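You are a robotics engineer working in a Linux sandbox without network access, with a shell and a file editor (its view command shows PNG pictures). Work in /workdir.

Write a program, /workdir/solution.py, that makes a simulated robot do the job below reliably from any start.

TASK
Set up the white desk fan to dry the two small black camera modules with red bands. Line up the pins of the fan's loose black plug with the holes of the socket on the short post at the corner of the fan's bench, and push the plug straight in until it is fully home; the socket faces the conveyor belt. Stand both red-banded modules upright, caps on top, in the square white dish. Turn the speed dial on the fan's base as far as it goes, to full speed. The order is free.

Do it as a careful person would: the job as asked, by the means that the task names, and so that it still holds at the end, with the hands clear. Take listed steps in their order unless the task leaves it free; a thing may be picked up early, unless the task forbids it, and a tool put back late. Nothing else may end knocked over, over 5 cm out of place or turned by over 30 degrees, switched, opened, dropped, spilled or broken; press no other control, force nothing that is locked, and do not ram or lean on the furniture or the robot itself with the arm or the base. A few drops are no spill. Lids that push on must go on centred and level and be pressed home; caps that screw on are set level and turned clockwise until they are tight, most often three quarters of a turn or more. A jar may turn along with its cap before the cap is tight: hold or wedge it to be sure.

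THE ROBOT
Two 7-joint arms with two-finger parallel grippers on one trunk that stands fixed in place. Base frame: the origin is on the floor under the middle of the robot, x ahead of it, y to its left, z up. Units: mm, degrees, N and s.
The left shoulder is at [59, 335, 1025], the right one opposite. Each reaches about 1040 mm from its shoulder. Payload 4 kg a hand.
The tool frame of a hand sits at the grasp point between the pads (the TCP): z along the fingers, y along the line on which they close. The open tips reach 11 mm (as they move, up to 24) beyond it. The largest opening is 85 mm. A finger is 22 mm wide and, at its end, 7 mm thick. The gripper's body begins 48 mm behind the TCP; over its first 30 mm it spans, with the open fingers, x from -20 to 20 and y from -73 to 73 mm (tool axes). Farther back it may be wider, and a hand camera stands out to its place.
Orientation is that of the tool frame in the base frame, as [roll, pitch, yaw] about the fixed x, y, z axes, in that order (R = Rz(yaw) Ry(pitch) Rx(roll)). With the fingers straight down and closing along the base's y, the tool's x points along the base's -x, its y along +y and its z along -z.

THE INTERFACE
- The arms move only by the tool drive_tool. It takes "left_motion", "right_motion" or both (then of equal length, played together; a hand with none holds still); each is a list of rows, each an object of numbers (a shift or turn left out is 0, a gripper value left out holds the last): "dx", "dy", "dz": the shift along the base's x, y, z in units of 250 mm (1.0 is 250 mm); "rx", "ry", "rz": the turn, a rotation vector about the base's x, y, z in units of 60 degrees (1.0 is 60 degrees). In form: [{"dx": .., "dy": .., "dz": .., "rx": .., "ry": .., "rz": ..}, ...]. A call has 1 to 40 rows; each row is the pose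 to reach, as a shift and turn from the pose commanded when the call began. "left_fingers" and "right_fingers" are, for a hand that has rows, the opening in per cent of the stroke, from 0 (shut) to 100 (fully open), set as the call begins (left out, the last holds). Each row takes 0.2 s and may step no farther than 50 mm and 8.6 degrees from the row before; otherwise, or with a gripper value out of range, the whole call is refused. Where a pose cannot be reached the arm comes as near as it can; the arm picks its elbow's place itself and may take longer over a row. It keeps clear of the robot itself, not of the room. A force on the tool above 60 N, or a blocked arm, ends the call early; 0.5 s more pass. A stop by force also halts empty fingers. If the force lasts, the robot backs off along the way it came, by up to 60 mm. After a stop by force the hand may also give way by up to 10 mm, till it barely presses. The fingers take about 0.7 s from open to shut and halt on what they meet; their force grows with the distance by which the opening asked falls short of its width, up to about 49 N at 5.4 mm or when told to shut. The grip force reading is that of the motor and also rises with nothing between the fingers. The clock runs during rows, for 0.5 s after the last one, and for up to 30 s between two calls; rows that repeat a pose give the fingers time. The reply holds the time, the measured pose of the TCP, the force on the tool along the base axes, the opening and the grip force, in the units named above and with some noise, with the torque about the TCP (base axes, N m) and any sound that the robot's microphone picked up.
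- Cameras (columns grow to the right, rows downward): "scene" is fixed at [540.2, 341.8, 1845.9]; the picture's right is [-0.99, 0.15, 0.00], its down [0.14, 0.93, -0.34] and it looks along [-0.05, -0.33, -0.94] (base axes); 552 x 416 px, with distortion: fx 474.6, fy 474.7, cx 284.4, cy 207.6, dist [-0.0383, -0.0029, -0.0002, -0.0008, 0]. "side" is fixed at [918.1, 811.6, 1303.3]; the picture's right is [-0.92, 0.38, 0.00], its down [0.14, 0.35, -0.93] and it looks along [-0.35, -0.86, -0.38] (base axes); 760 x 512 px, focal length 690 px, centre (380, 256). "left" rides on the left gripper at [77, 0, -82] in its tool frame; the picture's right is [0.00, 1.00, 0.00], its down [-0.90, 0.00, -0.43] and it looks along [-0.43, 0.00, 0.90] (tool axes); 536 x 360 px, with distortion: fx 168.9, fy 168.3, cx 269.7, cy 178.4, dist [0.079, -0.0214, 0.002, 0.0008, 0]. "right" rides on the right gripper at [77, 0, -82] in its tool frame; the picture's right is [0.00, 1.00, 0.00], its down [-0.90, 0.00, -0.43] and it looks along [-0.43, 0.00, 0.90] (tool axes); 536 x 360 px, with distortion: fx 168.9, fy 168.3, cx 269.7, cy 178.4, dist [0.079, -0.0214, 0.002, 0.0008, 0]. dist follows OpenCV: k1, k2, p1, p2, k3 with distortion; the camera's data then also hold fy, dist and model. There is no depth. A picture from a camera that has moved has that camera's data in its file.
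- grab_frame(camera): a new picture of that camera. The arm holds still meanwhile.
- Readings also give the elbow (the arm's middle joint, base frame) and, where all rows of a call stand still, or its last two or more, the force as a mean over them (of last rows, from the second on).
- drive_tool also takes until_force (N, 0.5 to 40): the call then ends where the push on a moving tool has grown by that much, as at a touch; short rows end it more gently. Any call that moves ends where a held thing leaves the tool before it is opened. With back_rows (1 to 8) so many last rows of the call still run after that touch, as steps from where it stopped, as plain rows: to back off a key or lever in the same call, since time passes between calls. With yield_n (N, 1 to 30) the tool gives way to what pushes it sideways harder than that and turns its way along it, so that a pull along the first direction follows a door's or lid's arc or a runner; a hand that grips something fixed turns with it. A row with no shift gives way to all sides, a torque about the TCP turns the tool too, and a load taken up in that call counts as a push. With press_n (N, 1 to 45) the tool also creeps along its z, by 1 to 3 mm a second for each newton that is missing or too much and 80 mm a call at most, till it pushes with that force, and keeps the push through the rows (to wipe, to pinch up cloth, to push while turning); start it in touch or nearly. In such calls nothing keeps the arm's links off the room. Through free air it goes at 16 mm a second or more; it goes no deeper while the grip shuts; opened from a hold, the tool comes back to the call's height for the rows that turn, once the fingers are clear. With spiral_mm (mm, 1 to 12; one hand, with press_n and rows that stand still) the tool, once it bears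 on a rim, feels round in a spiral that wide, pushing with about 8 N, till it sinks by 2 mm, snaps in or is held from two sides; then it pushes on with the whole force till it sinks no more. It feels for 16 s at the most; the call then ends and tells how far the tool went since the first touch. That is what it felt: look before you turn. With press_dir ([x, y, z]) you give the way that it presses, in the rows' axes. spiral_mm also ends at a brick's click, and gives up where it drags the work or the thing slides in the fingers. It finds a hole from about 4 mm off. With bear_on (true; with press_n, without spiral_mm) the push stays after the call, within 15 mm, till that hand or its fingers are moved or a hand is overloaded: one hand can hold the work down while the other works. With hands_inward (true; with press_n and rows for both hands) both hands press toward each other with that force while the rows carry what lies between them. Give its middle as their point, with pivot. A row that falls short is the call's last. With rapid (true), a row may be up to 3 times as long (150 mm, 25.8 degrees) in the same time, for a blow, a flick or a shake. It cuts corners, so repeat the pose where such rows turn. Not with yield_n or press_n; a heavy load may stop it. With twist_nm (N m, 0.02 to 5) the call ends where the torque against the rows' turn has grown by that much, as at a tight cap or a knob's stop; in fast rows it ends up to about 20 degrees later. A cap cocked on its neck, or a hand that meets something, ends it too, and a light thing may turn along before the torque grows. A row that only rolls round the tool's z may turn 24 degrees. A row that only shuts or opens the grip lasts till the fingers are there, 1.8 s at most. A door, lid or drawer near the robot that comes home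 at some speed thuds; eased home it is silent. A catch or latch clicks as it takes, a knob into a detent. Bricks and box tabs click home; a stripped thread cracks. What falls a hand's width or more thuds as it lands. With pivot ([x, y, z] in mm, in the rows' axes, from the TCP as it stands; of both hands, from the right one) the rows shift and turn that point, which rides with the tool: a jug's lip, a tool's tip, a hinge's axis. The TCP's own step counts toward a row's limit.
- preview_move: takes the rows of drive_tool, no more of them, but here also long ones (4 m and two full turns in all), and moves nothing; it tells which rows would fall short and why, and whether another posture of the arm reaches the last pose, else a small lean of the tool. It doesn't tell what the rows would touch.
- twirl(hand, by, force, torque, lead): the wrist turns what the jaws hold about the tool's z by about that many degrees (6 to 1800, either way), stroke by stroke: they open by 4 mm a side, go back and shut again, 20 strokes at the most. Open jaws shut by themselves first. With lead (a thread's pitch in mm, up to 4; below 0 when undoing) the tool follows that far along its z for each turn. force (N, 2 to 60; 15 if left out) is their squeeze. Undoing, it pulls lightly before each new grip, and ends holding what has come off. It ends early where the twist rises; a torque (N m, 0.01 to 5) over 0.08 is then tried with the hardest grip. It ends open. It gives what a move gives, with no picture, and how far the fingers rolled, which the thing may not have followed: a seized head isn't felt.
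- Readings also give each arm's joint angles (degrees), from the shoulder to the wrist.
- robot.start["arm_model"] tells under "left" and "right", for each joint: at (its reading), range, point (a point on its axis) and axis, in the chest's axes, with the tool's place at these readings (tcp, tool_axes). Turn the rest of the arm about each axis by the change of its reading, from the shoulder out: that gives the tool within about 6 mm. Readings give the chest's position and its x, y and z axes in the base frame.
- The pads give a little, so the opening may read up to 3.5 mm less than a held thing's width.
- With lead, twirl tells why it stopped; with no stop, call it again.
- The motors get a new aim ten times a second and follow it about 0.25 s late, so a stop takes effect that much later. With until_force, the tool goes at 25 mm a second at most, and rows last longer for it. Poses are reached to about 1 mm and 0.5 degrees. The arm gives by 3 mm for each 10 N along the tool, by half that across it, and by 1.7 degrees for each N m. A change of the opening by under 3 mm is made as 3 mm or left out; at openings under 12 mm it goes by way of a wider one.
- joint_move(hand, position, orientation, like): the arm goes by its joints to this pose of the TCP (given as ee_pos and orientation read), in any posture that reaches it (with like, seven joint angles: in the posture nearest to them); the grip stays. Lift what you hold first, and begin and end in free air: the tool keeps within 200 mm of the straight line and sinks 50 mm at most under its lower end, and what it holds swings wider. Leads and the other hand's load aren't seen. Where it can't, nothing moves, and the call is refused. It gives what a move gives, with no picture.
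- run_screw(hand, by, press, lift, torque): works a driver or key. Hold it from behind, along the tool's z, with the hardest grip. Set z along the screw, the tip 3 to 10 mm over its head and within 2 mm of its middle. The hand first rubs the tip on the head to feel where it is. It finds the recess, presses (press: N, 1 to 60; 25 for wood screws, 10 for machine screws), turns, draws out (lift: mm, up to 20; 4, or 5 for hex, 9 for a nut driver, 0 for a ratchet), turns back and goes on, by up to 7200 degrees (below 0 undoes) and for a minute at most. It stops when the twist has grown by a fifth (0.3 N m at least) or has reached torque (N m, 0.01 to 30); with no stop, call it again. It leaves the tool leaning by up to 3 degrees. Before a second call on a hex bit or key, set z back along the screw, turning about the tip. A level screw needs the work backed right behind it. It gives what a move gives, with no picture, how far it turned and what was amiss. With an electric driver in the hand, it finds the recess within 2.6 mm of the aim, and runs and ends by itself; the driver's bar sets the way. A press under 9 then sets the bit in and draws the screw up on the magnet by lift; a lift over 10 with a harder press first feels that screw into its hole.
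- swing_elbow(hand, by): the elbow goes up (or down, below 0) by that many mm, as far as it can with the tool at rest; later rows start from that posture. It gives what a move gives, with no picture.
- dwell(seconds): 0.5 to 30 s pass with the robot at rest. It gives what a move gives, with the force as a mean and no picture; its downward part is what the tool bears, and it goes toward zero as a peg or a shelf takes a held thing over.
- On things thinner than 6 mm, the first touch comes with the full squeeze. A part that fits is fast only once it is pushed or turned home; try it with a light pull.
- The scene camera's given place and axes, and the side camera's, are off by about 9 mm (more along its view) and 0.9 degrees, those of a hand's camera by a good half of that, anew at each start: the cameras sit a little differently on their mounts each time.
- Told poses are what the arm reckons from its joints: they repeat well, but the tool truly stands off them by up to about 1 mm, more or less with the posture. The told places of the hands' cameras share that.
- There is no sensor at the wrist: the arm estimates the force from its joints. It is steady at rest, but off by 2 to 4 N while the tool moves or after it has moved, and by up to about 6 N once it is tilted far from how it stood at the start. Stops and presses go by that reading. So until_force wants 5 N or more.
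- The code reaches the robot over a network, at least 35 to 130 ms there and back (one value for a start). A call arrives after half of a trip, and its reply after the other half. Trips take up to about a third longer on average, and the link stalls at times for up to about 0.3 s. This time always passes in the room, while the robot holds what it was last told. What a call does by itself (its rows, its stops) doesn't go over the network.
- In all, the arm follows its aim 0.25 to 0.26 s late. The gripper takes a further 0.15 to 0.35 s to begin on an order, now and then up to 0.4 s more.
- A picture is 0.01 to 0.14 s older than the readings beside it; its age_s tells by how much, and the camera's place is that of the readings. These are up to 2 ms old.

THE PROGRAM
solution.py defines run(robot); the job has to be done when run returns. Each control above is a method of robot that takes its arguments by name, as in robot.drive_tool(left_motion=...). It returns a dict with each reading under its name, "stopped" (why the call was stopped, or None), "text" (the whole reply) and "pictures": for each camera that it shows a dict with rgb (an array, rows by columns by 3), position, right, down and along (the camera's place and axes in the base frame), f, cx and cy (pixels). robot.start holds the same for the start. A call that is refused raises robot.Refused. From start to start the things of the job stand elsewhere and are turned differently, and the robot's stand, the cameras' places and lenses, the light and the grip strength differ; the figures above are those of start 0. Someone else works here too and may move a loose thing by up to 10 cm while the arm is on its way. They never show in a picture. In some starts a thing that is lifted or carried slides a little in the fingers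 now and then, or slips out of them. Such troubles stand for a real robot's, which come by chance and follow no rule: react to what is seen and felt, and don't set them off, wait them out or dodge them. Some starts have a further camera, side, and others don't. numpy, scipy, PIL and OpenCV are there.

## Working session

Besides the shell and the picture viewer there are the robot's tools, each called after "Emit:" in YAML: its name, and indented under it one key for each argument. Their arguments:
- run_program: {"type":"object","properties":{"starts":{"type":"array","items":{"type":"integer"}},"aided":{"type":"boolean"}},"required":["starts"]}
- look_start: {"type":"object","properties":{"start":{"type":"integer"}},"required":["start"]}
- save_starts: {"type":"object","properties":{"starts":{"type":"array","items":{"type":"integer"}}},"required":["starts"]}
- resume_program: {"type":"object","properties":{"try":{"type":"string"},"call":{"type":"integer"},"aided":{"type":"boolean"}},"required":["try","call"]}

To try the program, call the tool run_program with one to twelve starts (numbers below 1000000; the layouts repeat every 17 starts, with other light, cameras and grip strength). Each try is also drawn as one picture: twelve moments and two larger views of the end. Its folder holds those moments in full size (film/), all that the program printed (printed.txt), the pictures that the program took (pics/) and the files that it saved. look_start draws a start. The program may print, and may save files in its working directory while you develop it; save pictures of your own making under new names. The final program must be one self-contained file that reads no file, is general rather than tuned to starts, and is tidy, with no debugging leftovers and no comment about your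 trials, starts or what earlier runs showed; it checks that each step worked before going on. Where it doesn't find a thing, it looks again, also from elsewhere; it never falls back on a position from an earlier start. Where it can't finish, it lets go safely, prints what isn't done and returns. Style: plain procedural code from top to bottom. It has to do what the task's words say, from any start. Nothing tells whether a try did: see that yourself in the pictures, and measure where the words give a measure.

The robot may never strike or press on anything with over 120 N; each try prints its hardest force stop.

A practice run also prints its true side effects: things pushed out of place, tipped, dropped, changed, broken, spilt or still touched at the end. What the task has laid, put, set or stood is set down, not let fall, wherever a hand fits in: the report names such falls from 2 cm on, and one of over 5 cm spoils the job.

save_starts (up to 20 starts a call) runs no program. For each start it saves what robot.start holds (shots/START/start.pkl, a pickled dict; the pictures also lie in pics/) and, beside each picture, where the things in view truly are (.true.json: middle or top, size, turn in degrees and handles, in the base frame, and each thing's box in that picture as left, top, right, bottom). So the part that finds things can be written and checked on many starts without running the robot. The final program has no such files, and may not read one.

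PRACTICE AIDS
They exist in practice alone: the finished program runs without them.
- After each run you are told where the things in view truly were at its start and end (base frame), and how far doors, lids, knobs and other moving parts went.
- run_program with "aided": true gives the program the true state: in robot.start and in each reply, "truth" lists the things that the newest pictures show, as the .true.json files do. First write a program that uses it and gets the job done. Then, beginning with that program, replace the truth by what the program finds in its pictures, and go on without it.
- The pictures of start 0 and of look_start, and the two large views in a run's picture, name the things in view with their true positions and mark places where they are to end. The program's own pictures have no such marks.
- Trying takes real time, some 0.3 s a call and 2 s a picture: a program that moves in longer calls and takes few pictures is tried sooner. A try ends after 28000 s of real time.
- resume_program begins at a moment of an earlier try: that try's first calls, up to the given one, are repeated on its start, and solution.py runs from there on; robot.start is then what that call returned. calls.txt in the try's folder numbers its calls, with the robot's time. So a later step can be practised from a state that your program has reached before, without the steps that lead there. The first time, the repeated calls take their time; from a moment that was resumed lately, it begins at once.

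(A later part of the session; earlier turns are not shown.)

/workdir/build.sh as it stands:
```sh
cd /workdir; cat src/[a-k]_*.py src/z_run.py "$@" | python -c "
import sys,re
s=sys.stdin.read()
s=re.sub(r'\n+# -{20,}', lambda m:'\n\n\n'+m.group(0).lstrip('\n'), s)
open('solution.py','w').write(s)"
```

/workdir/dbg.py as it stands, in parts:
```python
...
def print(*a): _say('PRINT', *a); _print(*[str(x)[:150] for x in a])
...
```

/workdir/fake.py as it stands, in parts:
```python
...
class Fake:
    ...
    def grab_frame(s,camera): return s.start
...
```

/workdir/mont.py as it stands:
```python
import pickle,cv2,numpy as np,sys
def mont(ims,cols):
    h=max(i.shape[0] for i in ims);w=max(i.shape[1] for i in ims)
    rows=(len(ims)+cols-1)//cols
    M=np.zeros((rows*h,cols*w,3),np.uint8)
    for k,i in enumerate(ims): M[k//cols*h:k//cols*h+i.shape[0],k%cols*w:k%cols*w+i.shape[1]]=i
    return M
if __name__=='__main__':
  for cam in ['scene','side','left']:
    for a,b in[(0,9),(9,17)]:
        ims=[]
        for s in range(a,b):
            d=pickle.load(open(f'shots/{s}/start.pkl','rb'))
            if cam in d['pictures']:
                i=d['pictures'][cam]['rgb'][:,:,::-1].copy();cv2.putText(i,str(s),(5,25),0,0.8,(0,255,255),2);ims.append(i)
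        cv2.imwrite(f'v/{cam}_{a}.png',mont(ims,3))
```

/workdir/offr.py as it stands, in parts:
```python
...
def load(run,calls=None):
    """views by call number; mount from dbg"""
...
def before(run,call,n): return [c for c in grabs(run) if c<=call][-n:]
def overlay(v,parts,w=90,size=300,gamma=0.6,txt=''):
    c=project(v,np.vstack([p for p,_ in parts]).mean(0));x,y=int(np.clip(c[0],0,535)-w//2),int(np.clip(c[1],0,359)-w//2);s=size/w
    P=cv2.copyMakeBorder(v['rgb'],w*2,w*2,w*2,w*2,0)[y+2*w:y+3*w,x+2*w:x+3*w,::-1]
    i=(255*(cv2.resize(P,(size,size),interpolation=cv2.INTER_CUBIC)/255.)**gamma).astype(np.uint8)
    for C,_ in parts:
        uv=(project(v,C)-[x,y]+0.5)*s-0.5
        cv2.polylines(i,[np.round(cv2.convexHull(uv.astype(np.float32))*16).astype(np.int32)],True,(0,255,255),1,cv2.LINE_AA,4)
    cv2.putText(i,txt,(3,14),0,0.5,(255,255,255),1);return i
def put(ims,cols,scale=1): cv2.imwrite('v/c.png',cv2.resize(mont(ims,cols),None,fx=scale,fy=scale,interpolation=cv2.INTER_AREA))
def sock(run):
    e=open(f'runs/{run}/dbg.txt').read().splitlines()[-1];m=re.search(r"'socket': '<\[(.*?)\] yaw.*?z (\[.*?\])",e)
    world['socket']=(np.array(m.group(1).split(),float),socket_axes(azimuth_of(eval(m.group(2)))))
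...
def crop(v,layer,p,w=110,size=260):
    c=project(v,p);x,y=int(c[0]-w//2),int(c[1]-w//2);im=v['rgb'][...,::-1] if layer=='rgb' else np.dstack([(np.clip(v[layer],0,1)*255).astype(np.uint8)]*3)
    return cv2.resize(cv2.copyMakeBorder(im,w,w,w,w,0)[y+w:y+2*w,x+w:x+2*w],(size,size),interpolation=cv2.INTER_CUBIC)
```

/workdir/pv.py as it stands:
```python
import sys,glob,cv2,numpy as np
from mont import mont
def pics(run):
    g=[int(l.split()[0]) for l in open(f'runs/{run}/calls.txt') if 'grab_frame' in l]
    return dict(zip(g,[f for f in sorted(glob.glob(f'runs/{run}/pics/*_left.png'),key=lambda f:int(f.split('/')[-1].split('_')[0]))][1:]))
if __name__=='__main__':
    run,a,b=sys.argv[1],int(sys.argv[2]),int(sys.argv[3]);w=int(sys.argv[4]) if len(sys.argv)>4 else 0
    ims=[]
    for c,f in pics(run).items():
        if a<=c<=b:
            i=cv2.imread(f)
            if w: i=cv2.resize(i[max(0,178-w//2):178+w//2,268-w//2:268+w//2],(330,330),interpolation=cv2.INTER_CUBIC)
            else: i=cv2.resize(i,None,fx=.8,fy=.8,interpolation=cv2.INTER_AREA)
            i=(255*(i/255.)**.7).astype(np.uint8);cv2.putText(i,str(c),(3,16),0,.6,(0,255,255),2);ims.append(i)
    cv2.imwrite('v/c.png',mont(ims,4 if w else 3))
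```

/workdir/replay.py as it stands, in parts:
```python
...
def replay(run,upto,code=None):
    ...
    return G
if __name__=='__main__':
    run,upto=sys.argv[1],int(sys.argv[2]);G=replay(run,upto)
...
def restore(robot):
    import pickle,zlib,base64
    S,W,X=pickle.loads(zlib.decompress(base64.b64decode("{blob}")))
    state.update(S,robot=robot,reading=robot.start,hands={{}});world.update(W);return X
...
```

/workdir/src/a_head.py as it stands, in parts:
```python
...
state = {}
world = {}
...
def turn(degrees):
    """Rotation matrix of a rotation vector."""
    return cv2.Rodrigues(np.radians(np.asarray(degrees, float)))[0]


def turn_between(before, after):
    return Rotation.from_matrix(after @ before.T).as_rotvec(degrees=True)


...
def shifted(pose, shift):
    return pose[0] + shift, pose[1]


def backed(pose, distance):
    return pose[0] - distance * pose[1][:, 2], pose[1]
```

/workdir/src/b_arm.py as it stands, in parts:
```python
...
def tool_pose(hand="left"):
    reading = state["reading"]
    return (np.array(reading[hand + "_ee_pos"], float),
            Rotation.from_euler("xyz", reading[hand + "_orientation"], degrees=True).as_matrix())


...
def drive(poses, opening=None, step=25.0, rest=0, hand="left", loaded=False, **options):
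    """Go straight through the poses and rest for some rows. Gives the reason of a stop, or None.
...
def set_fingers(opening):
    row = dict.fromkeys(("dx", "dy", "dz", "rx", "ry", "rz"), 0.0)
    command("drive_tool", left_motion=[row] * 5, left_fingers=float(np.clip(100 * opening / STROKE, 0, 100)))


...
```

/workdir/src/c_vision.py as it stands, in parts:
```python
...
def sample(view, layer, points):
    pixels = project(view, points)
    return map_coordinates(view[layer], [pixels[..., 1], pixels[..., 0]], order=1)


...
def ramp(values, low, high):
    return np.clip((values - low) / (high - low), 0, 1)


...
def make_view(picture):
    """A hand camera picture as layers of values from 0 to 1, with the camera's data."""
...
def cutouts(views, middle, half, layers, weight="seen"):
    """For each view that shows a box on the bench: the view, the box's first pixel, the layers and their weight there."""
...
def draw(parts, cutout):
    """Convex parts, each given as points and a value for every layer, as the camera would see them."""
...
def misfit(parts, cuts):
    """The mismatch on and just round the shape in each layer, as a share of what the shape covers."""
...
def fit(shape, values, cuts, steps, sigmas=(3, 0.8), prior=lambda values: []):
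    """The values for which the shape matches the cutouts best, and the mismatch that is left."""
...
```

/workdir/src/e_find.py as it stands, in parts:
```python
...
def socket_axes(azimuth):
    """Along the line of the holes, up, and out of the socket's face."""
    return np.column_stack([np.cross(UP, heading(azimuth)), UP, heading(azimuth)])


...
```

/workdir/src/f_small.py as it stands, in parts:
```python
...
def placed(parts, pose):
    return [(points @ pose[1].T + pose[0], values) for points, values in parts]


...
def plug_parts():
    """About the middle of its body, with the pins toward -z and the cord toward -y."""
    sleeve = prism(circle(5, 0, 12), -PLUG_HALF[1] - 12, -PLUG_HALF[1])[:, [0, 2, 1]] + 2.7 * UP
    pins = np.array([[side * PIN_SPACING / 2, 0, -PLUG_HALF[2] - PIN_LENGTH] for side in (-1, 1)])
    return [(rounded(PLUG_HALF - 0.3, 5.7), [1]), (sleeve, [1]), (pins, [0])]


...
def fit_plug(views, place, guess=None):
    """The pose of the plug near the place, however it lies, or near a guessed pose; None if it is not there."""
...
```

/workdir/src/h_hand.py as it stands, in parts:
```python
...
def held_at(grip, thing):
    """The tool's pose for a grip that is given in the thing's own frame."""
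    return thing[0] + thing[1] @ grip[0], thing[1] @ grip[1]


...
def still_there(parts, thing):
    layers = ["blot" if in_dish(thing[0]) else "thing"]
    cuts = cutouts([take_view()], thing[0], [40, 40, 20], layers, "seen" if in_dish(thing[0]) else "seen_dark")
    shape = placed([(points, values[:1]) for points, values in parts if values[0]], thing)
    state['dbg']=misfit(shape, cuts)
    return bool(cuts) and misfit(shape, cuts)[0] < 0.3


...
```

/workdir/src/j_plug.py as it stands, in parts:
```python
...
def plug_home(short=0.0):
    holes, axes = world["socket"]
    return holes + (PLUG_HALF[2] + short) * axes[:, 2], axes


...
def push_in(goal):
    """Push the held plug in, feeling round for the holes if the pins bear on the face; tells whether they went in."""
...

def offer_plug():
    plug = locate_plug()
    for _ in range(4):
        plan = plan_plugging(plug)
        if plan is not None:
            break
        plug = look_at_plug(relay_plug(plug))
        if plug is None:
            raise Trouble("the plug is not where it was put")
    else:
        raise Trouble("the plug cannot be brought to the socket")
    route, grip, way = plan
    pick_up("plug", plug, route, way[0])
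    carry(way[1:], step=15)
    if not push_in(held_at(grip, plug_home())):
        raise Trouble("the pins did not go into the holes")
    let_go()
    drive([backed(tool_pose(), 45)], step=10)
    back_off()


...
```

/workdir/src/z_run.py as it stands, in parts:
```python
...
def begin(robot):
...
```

View /workdir/runs/019_start38/film.png

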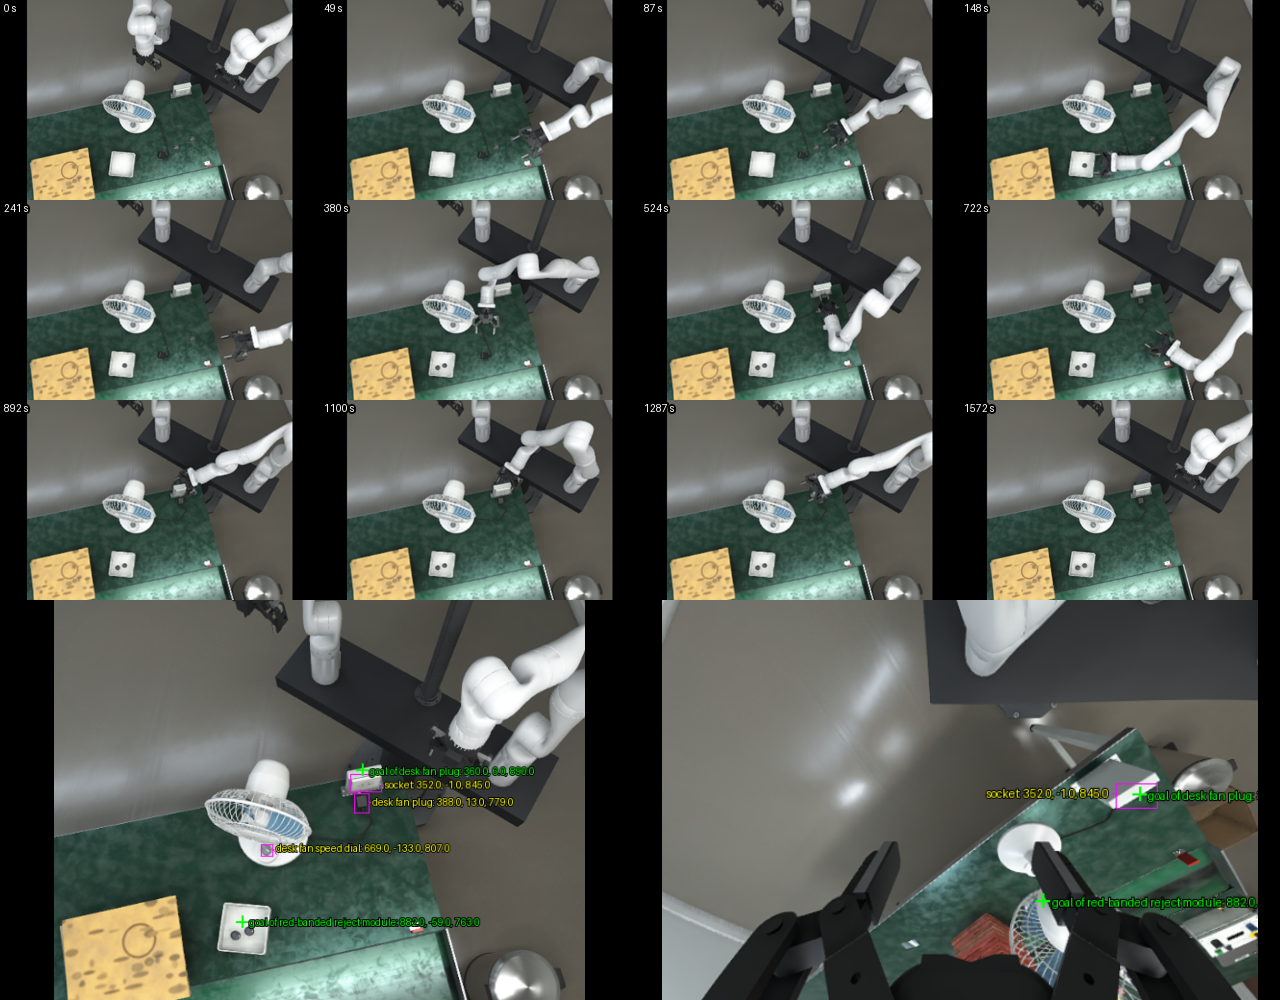

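```bash
cd /workdir && grep -c REFUSED runs/019_start38/dbg.txt; python - <<'EOF'
import pickle,numpy as np
np.set_printoptions(precision=1,suppress=True)
st,L=pickle.load(open('runs/019_start38/log.pkl','rb'))
for i in range(216,256):
    n,k,o=L[i]
    if n=='grab_frame' or isinstance(o,str):continue
    if i<232 or i%4==0: print(i+1,o['time'],o['left_ee_pos'],o['left_orientation'],o['left_wrist_force'],o['left_width'],o['left_gripper_force'])
EOF
python replay.py 019_start38 225
cat > x_see.py <<'EOF'


def run(robot):
    import pickle
    np.set_printoptions(precision=1, suppress=True, linewidth=200)
    X = restore(robot)
    out = []
    def snap():
        r = robot.grab_frame(camera="left")
        t = [t for t in r["truth"] if "plug" in t["name"]]
        out.append((state["reading"], r, X, dict(world), state["mount"]))
        print(tool_pose()[0], [(a["centre"], a["yaw"], a["tilt"], a["foot_top_z"]) for a in t])
    snap()
    o = world["socket"][1][:, 2]
    drive([shifted(tool_pose(), 20 * o)], rest=2); snap()
    pickle.dump(out, open("see.pkl", "wb"))
EOF
bash build.sh snap_019_start38_225.py x_see.py
```

```text
0
217 477.8 [503.0, 130.3, 807.0] [-176.8, -20.5, -122.5] [0.6, 0.0, -0.9] 48.9 0.0
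218 480.0 [502.9, 130.7, 807.6] [-177.3, -20.3, -122.3] [-0.2, -0.3, 2.0] 36.4 42.0
219 481.1 [503.6, 131.1, 838.8] [-176.8, -20.4, -122.5] [-0.7, 0.6, -1.1] 36.4 42.3
220 482.7 [475.0, 76.9, 848.9] [-179.9, 0.2, -121.5] [0.4, -0.2, -1.5] 36.4 41.9
221 485.2 [475.8, 76.2, 847.9] [179.8, -0.2, -66.4] [0.1, -0.1, -0.7] 36.0 40.5
222 487.8 [476.0, 78.3, 847.7] [179.9, -0.1, -10.9] [0.1, -1.4, -1.5] 36.0 41.0
223 490.4 [476.4, 78.7, 848.8] [-179.9, 0.3, 45.0] [0.6, -1.0, -2.3] 36.0 41.5
224 493.3 [414.2, 58.6, 851.3] [179.5, 67.7, 44.0] [1.4, 1.9, -1.4] 36.0 40.8
225 494.2 [398.9, 44.9, 850.2] [179.6, 67.6, 44.1] [3.9, 1.6, -1.9] 36.0 40.6
226 496.8 [396.8, 42.1, 850.2] [179.7, 67.7, 44.8] [3.4, 1.3, -1.0] 36.0 40.8
227 513.9 [393.0, 38.5, 844.3] [-179.4, 66.6, 44.8] [4.7, 8.4, 0.8] 36.0 41.2
228 515.5 [393.2, 38.4, 844.3] [-179.6, 66.5, 44.3] [9.2, 13.2, 0.4] 36.0 41.1
229 517.0 [393.1, 38.4, 844.4] [-179.6, 66.4, 44.4] [15.1, 19.7, 2.2] 36.0 41.1
230 518.6 [392.9, 38.4, 844.6] [-179.7, 66.2, 44.5] [20.4, 25.7, 3.6] 36.0 40.7
231 520.2 [392.8, 38.4, 844.7] [-179.6, 66.0, 44.7] [23.8, 30.7, 3.2] 36.0 40.8
232 521.6 [392.7, 38.3, 844.8] [-179.6, 65.7, 44.8] [27.6, 35.5, 4.4] 36.0 40.9
233 522.7 [392.5, 38.3, 844.8] [-179.6, 65.5, 44.9] [29.8, 36.9, 4.8] 36.0 40.7
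237 527.3 [390.5, 35.9, 844.4] [-179.5, 65.2, 45.1] [30.5, 39.6, 4.8] 36.0 40.9
241 532.0 [387.1, 32.5, 843.8] [-179.4, 65.3, 45.2] [31.0, 39.4, 4.8] 36.0 40.8
245 536.5 [383.9, 29.6, 843.7] [-179.4, 65.0, 45.5] [32.5, 38.5, 2.9] 36.0 40.4
249 541.1 [380.6, 26.3, 843.3] [-179.3, 64.8, 45.6] [31.8, 38.6, 2.4] 36.0 41.3
253 546.8 [378.5, 24.5, 843.1] [-179.4, 64.7, 45.5] [9.9, 7.6, -0.8] 36.0 40.1
stand_modules: the module slipped out of the fingers
plug_in: the plug slipped out of the fingers
334084 ['plug', 'grip', 'way', 'goal']
```

Emit:
resume_program:
  try: "019_start38"
  call: 225
  aided: true

```text
start 38: the program ran to its end; ended at 496 s after 3 calls; force stops 0; side effects: fan plug is still touched; picture: runs/020_start38/film.png
truly, at the start (base frame, mm): desk fan plug middle [724.0, 90.0, 778.0], turned -159.0 degrees; socket middle [352.0, -1.0, 845.0], turned 135.0 degrees; red-banded reject module middle [636.0, 141.0, 770.0], turned 135.0 degrees; weighing dish top [882.0, -59.0, 763.0], turned -152.0 degrees; red-banded reject module middle [544.0, 191.0, 770.0], turned 135.0 degrees; desk fan speed dial middle [669.0, -133.0, 807.0], turned to 0.0 degrees (shut 0.0, open 120.0); desk fan vanes middle [643.0, -143.0, 1025.0], turned to -0.0 degrees (shut 0.0, open 180.0); desk fan middle [604.0, -157.0, 959.0], turned 110.0 degrees
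truly, at the end (base frame, mm): desk fan plug middle [392.0, 38.0, 848.0], turned 135.0 degrees; socket middle [352.0, -1.0, 845.0], turned 135.0 degrees; red-banded reject module middle [881.0, -46.0, 774.0], turned 140.0 degrees; weighing dish top [882.0, -59.0, 763.0], turned -152.0 degrees; red-banded reject module middle [911.0, -72.0, 774.0], turned 146.0 degrees; desk fan speed dial middle [669.0, -133.0, 807.0], turned to 0.0 degrees (shut 0.0, open 120.0); desk fan cord middle [471.0, 16.0, 773.0]; desk fan middle [604.0, -157.0, 959.0], turned 110.0 degrees; desk fan vanes middle [643.0, -143.0, 1025.0], turned to 0.0 degrees (shut 0.0, open 180.0)
truly, parts that move: desk fan speed dial turns from 0 (shut) to 120 (open) degrees: 0 at the start, 0 to 0 on the way, 0 at the end; desk fan vanes turns from 0 (shut) to 180 (open) degrees: -0 at the start, -0 to -0 on the way, 0 at the end; belt speed dial turns from 0 (shut) to 180 (open) degrees: 0 at the start, 0 to 0 on the way, 0 at the end; belt main switch turns from 0 (shut) to 90 (open) degrees: 0 at the start, 0 to 0 on the way, 0 at the end; belt stop button slides from 0 (shut) to 4 (open) mm: -0 at the start, -0 to -0 on the way, -0 at the end; emergency stop knob slides from 0 (shut) to 7 (open) mm: 0 at the start, 0 to 0 on the way, 0 at the end; belt start button slides from 0 (shut) to 4 (open) mm: -0 at the start, -0 to -0 on the way, -0 at the end
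[398.7  44.5 850. ] [([377.0, 24.0, 848.0], 134.0, 103, [823.0, 872.0])]
[413.4  59.3 850.5] [([392.0, 38.0, 848.0], 135.0, 103, [824.0, 873.0])]
```

```bash
cd /workdir && cat > q6.py <<'EOF'
from offr import *
from replay import replay
G=replay('019_start38',217);P=G['_locals']['offer_plug']['plug']
run='019_start38';calls=before(run,216,5);V=load(run,calls);print(calls,P)
ims=[overlay(V[k],placed(plug_parts(),P),80,260,txt=str(k)) for k in calls]
for f in sorted(glob.glob('runs/020_start38/pics/*left.png'))[-2:]:
    i=cv2.imread(f)[110:290,178:358];ims.append((255*(cv2.resize(i,(520,520),interpolation=cv2.INTER_CUBIC)/255.)**.6).astype(np.uint8))
cv2.imwrite('v/c.png',np.vstack([np.hstack(ims[:5]),np.hstack(ims[5:]+[np.zeros((520,260,3),np.uint8)])]))
EOF
python q6.py
```

```text
stand_modules: the module slipped out of the fingers
plug_in: the plug slipped out of the fingers
[200, 204, 209, 211, 216] (array([501.31, 125.69, 789.84]), array([[ 0.85,  0.52, -0.06],
       [-0.52,  0.85,  0.  ],
       [ 0.05,  0.03,  1.  ]]))
```

View /workdir/v/c.png

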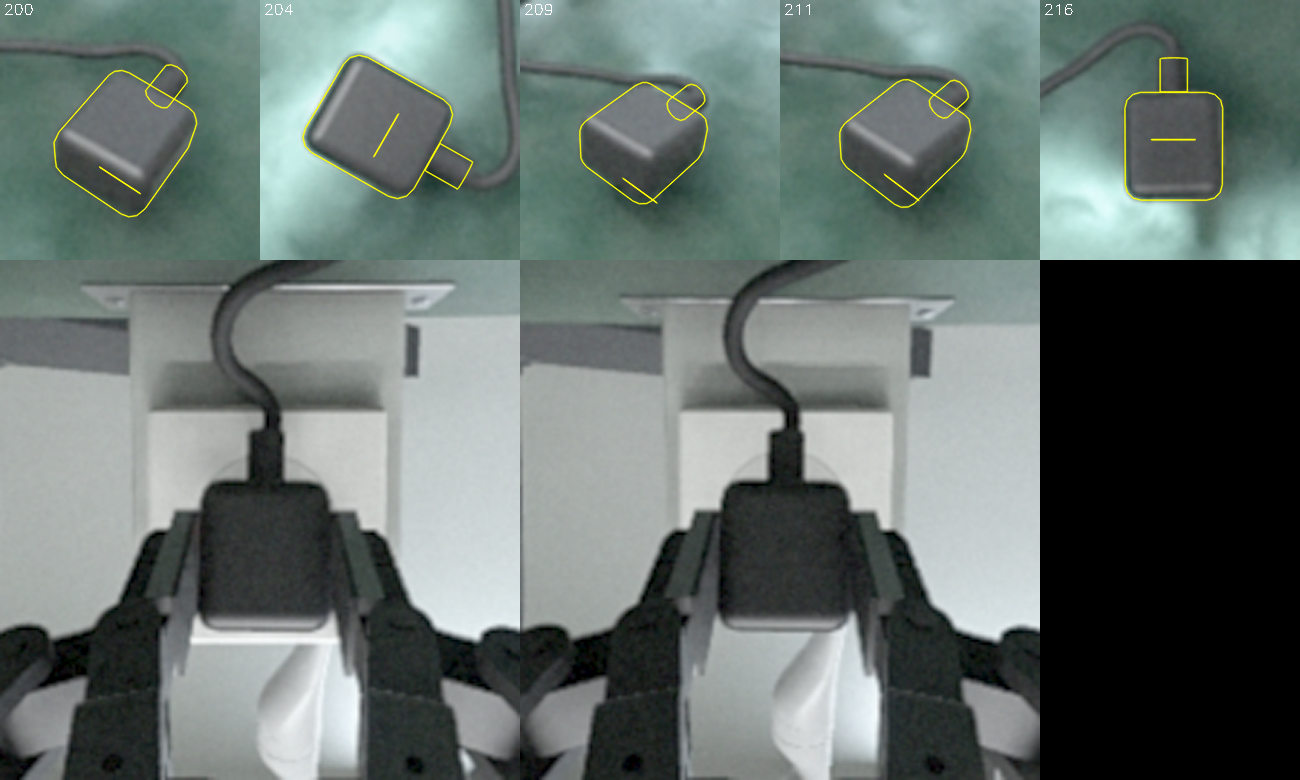

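```bash
cd /workdir && grep -E "push_in|REFUSED" runs/019_start8/dbg.txt runs/019_start3/dbg.txt runs/019_start15/dbg.txt runs/019_start11/dbg.txt | cut -c1-120
cat > x_see.py <<'EOF'


def run(robot):
    import pickle
    np.set_printoptions(precision=1, suppress=True, linewidth=200)
    X = restore(robot)
    grip, out = X["grip"], []
    o = world["socket"][1][:, 2]
    set_fingers(49)
    for dy, dz, a in [(0, 0, 0), (4, 0, 0), (-4, 4, 0), (0, 3, 12), (0, 3, -12), (3, 6, 7), (-5, 0, -6), (0, -2, 0)]:
        g = grip[0] + [0, dy, dz], turn([a, 0, 0]) @ grip[1]
        goal = held_at(g, plug_home())
        drive([backed(tool_pose(), 8), backed(goal, 8), goal], step=5, rest=2)
        set_fingers(0)
        here = tool_pose()
        drive([shifted(here, 25 * o)], step=3, rest=3)
        drive([shifted(here, 25 * o)], rest=3, loaded=True)
        r = robot.grab_frame(camera="left")
        t = [t for t in r["truth"] if "plug" in t["name"]]
        out.append((state["reading"], r, g, grip, here, {k: v for k, v in world.items() if k not in ("clutter", "free")}, state["mount"]))
        ok = push_in(here)
        print((dy, dz, a), [(a["centre"], a["yaw"], a["tilt"]) for a in t], ok, state["dbg"])
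        if not world["home"]: break
        set_fingers(49)
    pickle.dump(out, open("see.pkl", "wb"))
EOF
python replay.py 019_start8 138;  python replay.py 019_start3 139; python replay.py 019_start15 139
```

```text
runs/019_start8/dbg.txt:139 t=289 push_in True (([ 0.28, -1.07, -0.3 ]), True)
runs/019_start3/dbg.txt:139 t=304 push_in True (([-0.33, -0.22,  1.5 ]), True)
runs/019_start15/dbg.txt:138 t=298 push_in True (([-0.09,  1.29, -0.51]), True)
runs/019_start11/dbg.txt:159 t=351 push_in True (([ 0.04, -0.37,  0.44]), True)
311124 ['plug', 'grip', 'way', 'goal']
310044 ['plug', 'grip', 'way']
401984 ['plug', 'grip', 'way']
```

```bash
cd /workdir && python replay.py 019_start8 139; python replay.py 019_start15 138; bash build.sh snap_019_start8_139.py x_see.py
```

```text
310244 ['plug', 'grip', 'way']
402764 ['plug', 'grip', 'way']
```

Emit:
resume_program:
  try: "019_start8"
  call: 139
  aided: true

```text
start 8: the program ran to its end; ended at 484 s after 112 calls; force stops 0; side effects: none; picture: runs/021_start8/film.png
truly, at the start (base frame, mm): desk fan plug middle [507.0, 152.0, 781.0], turned 69.0 degrees; socket middle [352.0, -1.0, 845.0], turned 135.0 degrees; red-banded reject module middle [636.0, 141.0, 770.0], turned 135.0 degrees; weighing dish top [826.0, 55.0, 763.0], turned 63.0 degrees; red-banded reject module middle [544.0, 191.0, 770.0], turned 135.0 degrees; desk fan speed dial middle [669.0, -133.0, 807.0], turned to 0.0 degrees (shut 0.0, open 120.0); desk fan vanes middle [643.0, -143.0, 1025.0], turned to -0.0 degrees (shut 0.0, open 180.0); desk fan middle [604.0, -157.0, 959.0], turned 110.0 degrees; round cap middle [544.0, 191.0, 777.0], turned 135.0 degrees; desk fan cord middle [551.0, 45.0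, 769.0]; round cap middle [636.0, 141.0, 777.0], turned 135.0 degrees
truly, at the end (base frame, mm): desk fan plug middle [362.0, 8.0, 845.0], turned 135.0 degrees; socket middle [352.0, -1.0, 845.0], turned 135.0 degrees; red-banded reject module middle [810.0, 69.0, 774.0], turned 155.0 degrees; weighing dish top [826.0, 55.0, 763.0], turned 63.0 degrees; red-banded reject module middle [845.0, 49.0, 774.0], turned 70.0 degrees; desk fan speed dial middle [669.0, -133.0, 807.0], turned to 0.0 degrees (shut 0.0, open 120.0); desk fan cord middle [452.0, -13.0, 771.0]; desk fan middle [604.0, -157.0, 959.0], turned 110.0 degrees; desk fan vanes middle [643.0, -143.0, 1025.0], turned to 0.0 degrees (shut 0.0, open 180.0); round cap middle [810.0, 69.0, 781.0], turned 155.0 degrees
truly, parts that move: desk fan speed dial turns from 0 (shut) to 120 (open) degrees: 0 at the start, 0 to 0 on the way, 0 at the end; desk fan vanes turns from 0 (shut) to 180 (open) degrees: -0 at the start, -0 to -0 on the way, 0 at the end; belt speed dial turns from 0 (shut) to 180 (open) degrees: 0 at the start, 0 to 0 on the way, 0 at the end
(0, 0, 0) [([379.0, 26.0, 845.0], 135.0, 90)] True (array([ 0.2,  0.1, -0.5]), True)
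(4, 0, 0) [([379.0, 26.0, 845.0], 135.0, 90)] True (array([ 0.2,  0.3, -0.2]), True)
(-4, 4, 0) [([380.0, 26.0, 846.0], 135.0, 89)] True (array([0.4, 0.2, 0.1]), True)
(0, 3, 12) [([379.0, 25.0, 845.0], 135.0, 89)] True (array([-0.1,  0. , -0.4]), True)
(0, 3, -12) [([379.0, 25.0, 845.0], 135.0, 89)] True (array([ 0.3,  0.2, -0.3]), True)
(3, 6, 7) [([380.0, 25.0, 846.0], 135.0, 90)] True (array([0. , 0.1, 0.1]), True)
(-5, 0, -6) [([380.0, 26.0, 845.0], 135.0, 89)] True (array([ 0.2,  0. , -0.2]), True)
(0, -2, 0) [([380.0, 25.0, 845.0], 135.0, 89)] True (array([ 0.1,  0.3, -0.2]), True)
```

```bash
cd /workdir && bash build.sh snap_019_start3_139.py x_see.py
```

```text
(no output)
```

Emit:
resume_program:
  try: "019_start3"
  call: 139
  aided: true

```text
start 3: the program ran to its end; ended at 496 s after 105 calls; force stops 0; side effects: none; picture: runs/022_start3/film.png
truly, at the start (base frame, mm): desk fan plug middle [494.0, 99.0, 779.0], turned -100.0 degrees; socket middle [352.0, -1.0, 845.0], turned 135.0 degrees; red-banded reject module middle [636.0, 141.0, 770.0], turned 135.0 degrees; weighing dish top [830.0, 6.0, 763.0], turned 118.0 degrees; red-banded reject module middle [544.0, 191.0, 770.0], turned 135.0 degrees; desk fan speed dial middle [669.0, -133.0, 807.0], turned to 0.0 degrees (shut 0.0, open 120.0); desk fan vanes middle [643.0, -143.0, 1025.0], turned to -0.0 degrees (shut 0.0, open 180.0); desk fan middle [604.0, -157.0, 959.0], turned 110.0 degrees; round cap middle [544.0, 191.0, 777.0], turned 135.0 degrees; desk fan cord middle [482.0, 28.0, 773.0]; round cap middle [636.0, 141.0, 777.0], turned 135.0 degrees
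truly, at the end (base frame, mm): desk fan plug middle [362.0, 8.0, 845.0], turned 136.0 degrees; socket middle [352.0, -1.0, 845.0], turned 135.0 degrees; red-banded reject module middle [818.0, 13.0, 774.0], turned 155.0 degrees; weighing dish top [830.0, 6.0, 763.0], turned 118.0 degrees; red-banded reject module middle [845.0, -13.0, 774.0], turned 135.0 degrees; desk fan speed dial middle [669.0, -133.0, 807.0], turned to 0.0 degrees (shut 0.0, open 120.0); desk fan cord middle [466.0, 2.0, 778.0]; desk fan middle [604.0, -157.0, 959.0], turned 110.0 degrees; desk fan vanes middle [643.0, -143.0, 1025.0], turned to 0.0 degrees (shut 0.0, open 180.0); round cap middle [818.0, 13.0, 781.0], turned 155.0 degrees
truly, parts that move: desk fan speed dial turns from 0 (shut) to 120 (open) degrees: 0 at the start, 0 to 0 on the way, 0 at the end; desk fan vanes turns from 0 (shut) to 180 (open) degrees: -0 at the start, -0 to -0 on the way, 0 at the end; belt speed dial turns from 0 (shut) to 180 (open) degrees: 0 at the start, 0 to 0 on the way, 0 at the end; belt main switch turns from 0 (shut) to 90 (open) degrees: 0 at the start, 0 to 0 on the way, 0 at the end; belt stop button slides from 0 (shut) to 4 (open) mm: -0 at the start, -0 to -0 on the way, -0 at the end; tester hood turns from 0 (shut) to 105 (open) degrees: -0 at the start, -0 to -0 on the way, -0 at the end
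(0, 0, 0) [([380.0, 26.0, 845.0], 135.0, 90)] True (array([0.4, 0.5, 0. ]), True)
(4, 0, 0) [([380.0, 26.0, 845.0], 135.0, 89)] True (array([ 0.4,  0.5, -0.1]), True)
(-4, 4, 0) [([380.0, 27.0, 845.0], 136.0, 89)] True (array([ 0.1, -0.2, -0.6]), True)
(0, 3, 12) [([379.0, 26.0, 845.0], 136.0, 90)] True (array([0.3, 0.4, 0.3]), True)
(0, 3, -12) [([380.0, 26.0, 845.0], 136.0, 89)] True (array([ 0.1,  0. , -0.3]), True)
(3, 6, 7) [([380.0, 26.0, 844.0], 136.0, 90)] True (array([-0.1,  0.6, -0.4]), True)
(-5, 0, -6) [([379.0, 26.0, 845.0], 136.0, 89)] True (array([ 0.3,  0. , -0.6]), True)
(0, -2, 0) [([379.0, 26.0, 845.0], 136.0, 90)] True (array([-0.1, -0.1, -1. ]), True)
```

```bash
cd /workdir && cat > q7.py <<'EOF'
from offr import *
import offr
begin(Fake(0,vars(offr)))
def cases():
    for run in sorted(glob.glob('runs/02*/see.pkl')):
        for item in pickle.load(open(run,'rb')):
            if len(item)==5:
                rd,r,X,W,m=item;grip=X['grip']
            else: rd,r,g,grip,here,W,m=item
            t=[t for t in r['truth'] if 'plug' in t['name']][0]
            state['reading']=rd;state['mount']=m;world.update(W)
            v=make_view(r['pictures']['left']);v['rgb']=r['pictures']['left']['rgb']
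            T=tool_pose()
            if len(item)==5:
                A=socket_axes(45)@turn([t['tilt']-90,0,0]);P=(np.array(t['centre'])+9.5*A[:,2],A)
            else:
                H=plug_home();P=(T[0]+T[1]@here[1].T@(H[0]-here[0]),T[1]@here[1].T@H[1])
            A=T[1]@grip[1].T;E=(T[0]-A@grip[0],A)
            yield run[5:8],v,P,E,grip
if __name__=='__main__':
    ims=[]
    for run,v,P,E,grip in list(cases())[1:]:
        ims.append(overlay(v,placed(plug_parts(),P),110,220,1.0,txt=run))
    put(ims,6)
EOF
python q7.py
```

```text
(no output)
```

View /workdir/v/c.png

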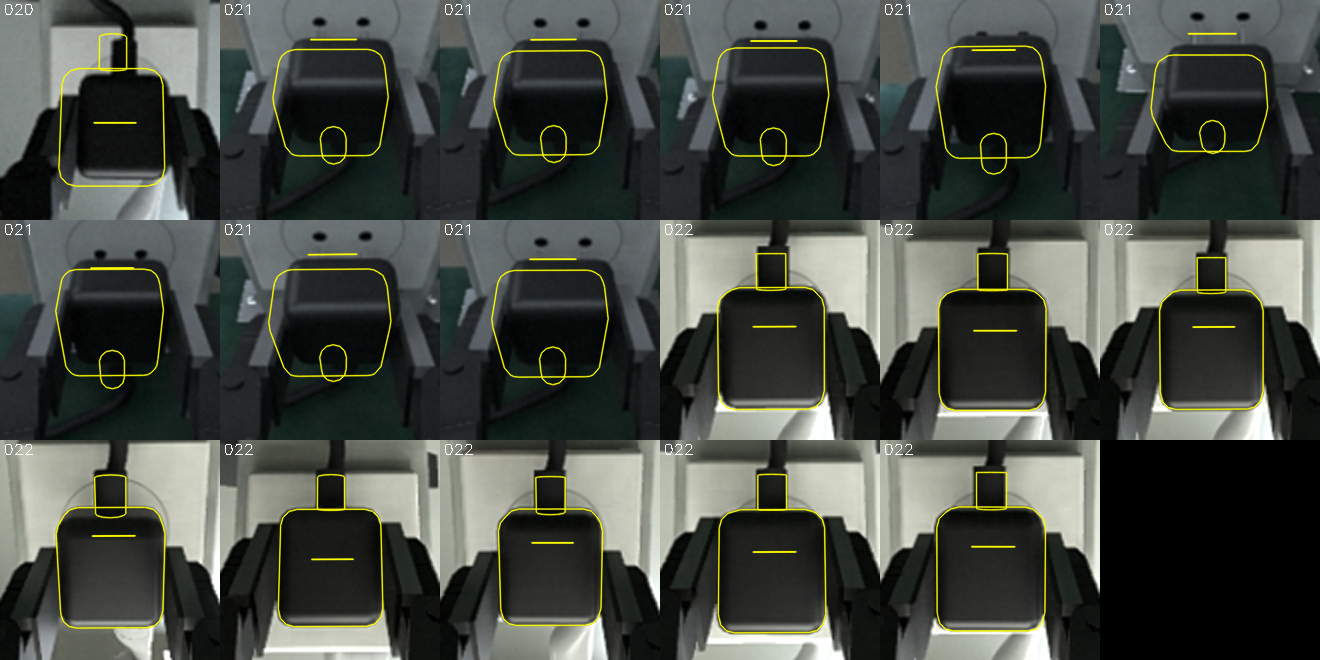

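```bash
cd /workdir && python - <<'EOF'
s=open('q7.py').read().split("if __name__")[0]
s+='''if __name__=='__main__':
    ims=[]
    for i,(run,v,P,E,grip) in enumerate(cases()):
        if i in (0,2,5,6,10,13):
            ims+=[overlay(v,placed(plug_parts(),P),110,220,1.0,txt=run)]+[crop(v,l,P[0],110,220) for l in ('thing','seen')]
            print(run,[sample(v,'grey',(P[0]+P[1]@np.array(q,float))[None])[0].round(2) for q in ([0,0,12],[0,20,0],[0,32,-36],[0,-34,-36])])
    put(ims,6)
'''
open('q7.py','w').write(s)
EOF
python q7.py
```

```text
020 [np.float32(0.08), np.float32(0.49), np.float32(0.7), np.float32(0.04)]
021 [np.float32(0.05), np.float32(0.17), np.float32(0.62), np.float32(0.17)]
021 [np.float32(0.04), np.float32(0.18), np.float32(0.58), np.float32(0.04)]
021 [np.float32(0.05), np.float32(0.16), np.float32(0.59), np.float32(0.16)]
022 [np.float32(0.16), np.float32(0.48), np.float32(0.2), np.float32(0.12)]
022 [np.float32(0.23), np.float32(0.29), np.float32(0.26), np.float32(0.05)]
```

View /workdir/v/c.png

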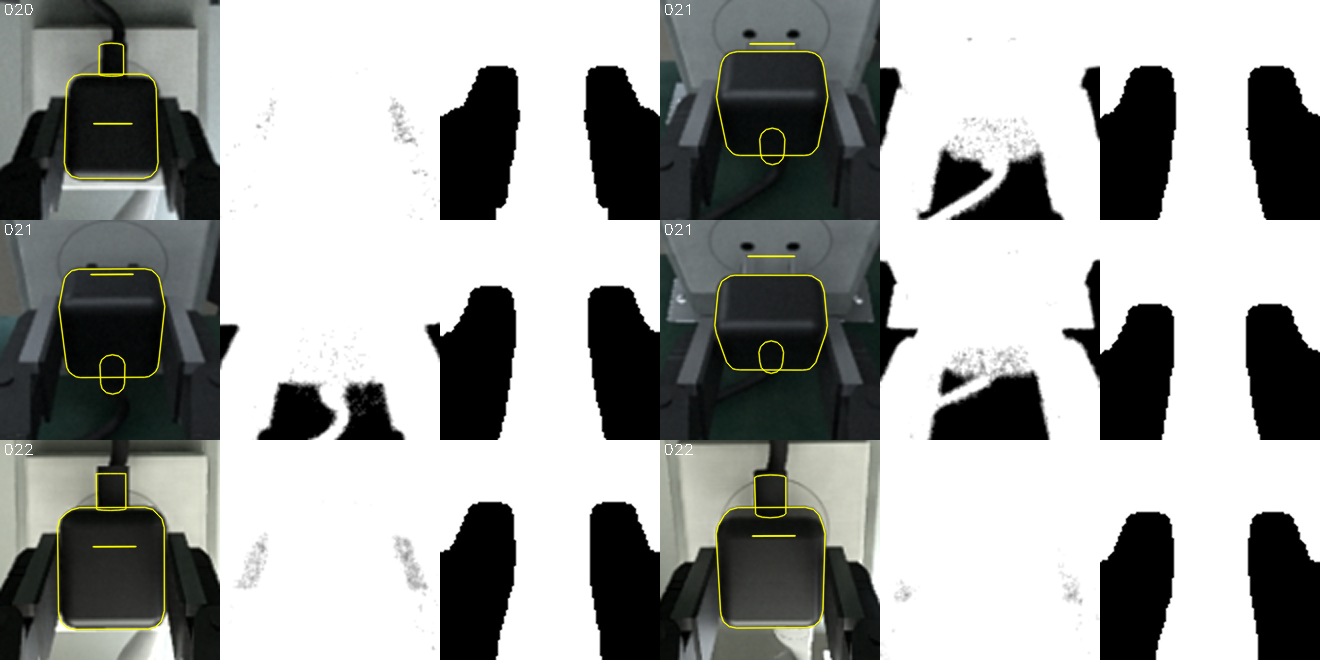

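```bash
cd /workdir && cat > q8.py <<'EOF'
from q7 import *
def fitit(v,E,lo,hi,prior=0.3,sleeve=0):
    v['black']=v['thing']*ramp(v['grey'],hi,lo)
    v['black']=cv2.morphologyEx(v['black'],cv2.MORPH_CLOSE,np.ones((3,3)))
    cuts=cutouts([v],E[0],[30,30,30],['black'])
    def pose(x): return E[0]+E[1]@[x[3],x[0],x[1]],E[1]@turn([x[2],0,0])
    def shape(x): return placed(plug_parts()[:2],pose(x))
    # only near the shape
    near=cv2.dilate(draw(shape(np.zeros(4)),cuts[0])[...,0],np.ones((21,21)))[...,None]
    cuts=[(*cuts[0][:3],cuts[0][3]*near)]
    x=fit(shape,np.zeros(4),cuts,[.6,.6,1.5,.6],sigmas=(2,0.8),prior=lambda x:prior*x/[2,2,4,.5])[0]
    return pose(x),misfit(shape(x),cuts)[0]
for lo,hi in((.26,.42),(.3,.5)):
  print(lo,hi)
  for run,v,P,E,grip in cases():
    F,mf=fitit(v,E,lo,hi)
    def rel(Q): return np.r_[((Q[0]-E[0])@E[1])[1:],(turn_between(E[1],Q[1])@E[1])[0]]
    tip=lambda Q:((Q[0]-31*Q[1][:,2])@E[1])[1]
    print(run,rel(P).round(1),(rel(F)-rel(P)).round(1),'tip',round(tip(F)-tip(P),1),round(mf,2))
EOF
python q8.py
```

```text
0.26 0.42
020 [ 1.7 -3.5 13.4] [ 0.  -2.3 -8.8] tip -4.7 0.02
020 [ 1.1 -3.9 13.2] [ 0.7 -2.2 -7.2] tip -3.1 0.02
021 [-0.3 -0.3 -0.1] [ -9.5  -7.6 -21.8] tip -21.0 0.04
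021 [-3.5  0.2  0.1] [ -7.9  -6.2 -16.3] tip -16.6 0.04
021 [ 4.2 -4.   0.3] [ -3.1  -4.9 -27.8] tip -17.6 0.05
021 [ -4.3  -2.1 -12. ] [ -0.1  -1.  -10.3] tip -5.5 0.02
021 [ 4.1 -4.4 12.2] [ 0.2 -0.  -1.9] tip -0.8 0.03
021 [-5.4 -4.6 -7.3] [ -1.   -1.9 -17.2] tip -9.9 0.06
021 [ 6.5 -0.2  5.8] [ -8.2  -7.  -18.4] tip -18.1 0.05
021 [-0.4  1.7  0.1] [ -7.7  -6.1 -19.3] tip -17.9 0.02
022 [-0.1 -0.4 -0. ] [-0.2 -6.9  6.2] tip 3.1 0.01
022 [-4.6  0.4 -0.1] [-0.5 -2.1 -1.2] tip -1.2 0.03
022 [ 3.4 -3.6  0.2] [-0.6 -3.4  6.1] tip 2.7 0.04
022 [ -4.1  -1.2 -12.2] [-0.7 -6.8 11.3] tip 5.4 0.02
022 [ 4.4 -4.2 12. ] [-4.4  4.3 -9.1] tip -9.3 0.11
022 [-5.3 -4.9 -6.9] [-0.6 -4.4  2.9] tip 0.9 0.02
022 [6.1 0.3 6. ] [-2.4  0.5  1.3] tip -1.8 0.06
022 [-0.4  1.5 -0. ] [ 0.4 -7.9 -1. ] tip -0.1 0.01
0.3 0.5
020 [ 1.7 -3.5 13.4] [ -0.5   0.8 -10.9] tip -6.3 0.01
020 [ 1.1 -3.9 13.2] [ 0.4  0.2 -8.8] tip -4.3 0.01
021 [-0.3 -0.3 -0.1] [ -7.6  -6.9 -21.4] tip -18.9 0.04
021 [-3.5  0.2  0.1] [ -6.5  -5.8 -18.6] tip -16.4 0.03
021 [ 4.2 -4.   0.3] [  1.4  -2.5 -27.2] tip -12.8 0.04
021 [ -4.3  -2.1 -12. ] [  1.1  -0.7 -11.3] tip -4.8 0.02
021 [ 4.1 -4.4 12.2] [4.8 3.2 0.8] tip 5.2 0.05
021 [-5.4 -4.6 -7.3] [  2.2  -0.6 -19.3] tip -7.7 0.05
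021 [ 6.5 -0.2  5.8] [ -5.6  -5.5 -16.1] tip -14.3 0.05
021 [-0.4  1.7  0.1] [ -5.3  -5.3 -20.1] tip -16.0 0.03
022 [-0.1 -0.4 -0. ] [-0.4 -5.5  2.1] tip 0.7 0.02
022 [-4.6  0.4 -0.1] [-0.4  0.2 -6. ] tip -3.6 0.01
022 [ 3.4 -3.6  0.2] [-0.7 -1.2  7. ] tip 3.1 0.05
022 [ -4.1  -1.2 -12.2] [-0.5 -3.6  5.2] tip 2.2 0.03
022 [ 4.4 -4.2 12. ] [-4.1  8.1 -4.7] tip -6.6 0.07
022 [-5.3 -4.9 -6.9] [-0.6 -1.7  3.9] tip 1.5 0.01
022 [6.1 0.3 6. ] [-5.6 23.3  2. ] tip -4.5 0.09
022 [-0.4  1.5 -0. ] [ 0.  -3.2 -0.4] tip -0.2 0.03
```

```bash
cd /workdir && cat > q6.py <<'EOF'
from offr import *
run='019_start38';ims=[]
for c in (294,311):
    calls=before(run,c,2);V=load(run,calls);sock(run);world.update(fan=np.array([608.5,-155]),fan_azimuth=20)
    import offr
    old=offr.misfit;offr.misfit=lambda p,c:old(p,c)*0.1
    P=fit_plug([V[k] for k in calls],np.array([398,27.]));offr.misfit=old;print(P)
    for k in calls: ims+=[overlay(V[k],placed(plug_parts(),P),100,220,txt=str(k))]+[crop(V[k],l,P[0],100,220) for l in ('thing','seen_dark')]
put(ims,6)
EOF
python q6.py
```

```text
(array([392.01,  16.06, 788.64]), array([[-0.74, -0.66,  0.1 ],
       [ 0.6 , -0.59,  0.54],
       [-0.3 ,  0.46,  0.83]]))
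(array([391.15,  15.64, 788.75]), array([[-0.72, -0.65,  0.25],
       [ 0.7 , -0.65,  0.31],
       [-0.04,  0.39,  0.92]]))
```

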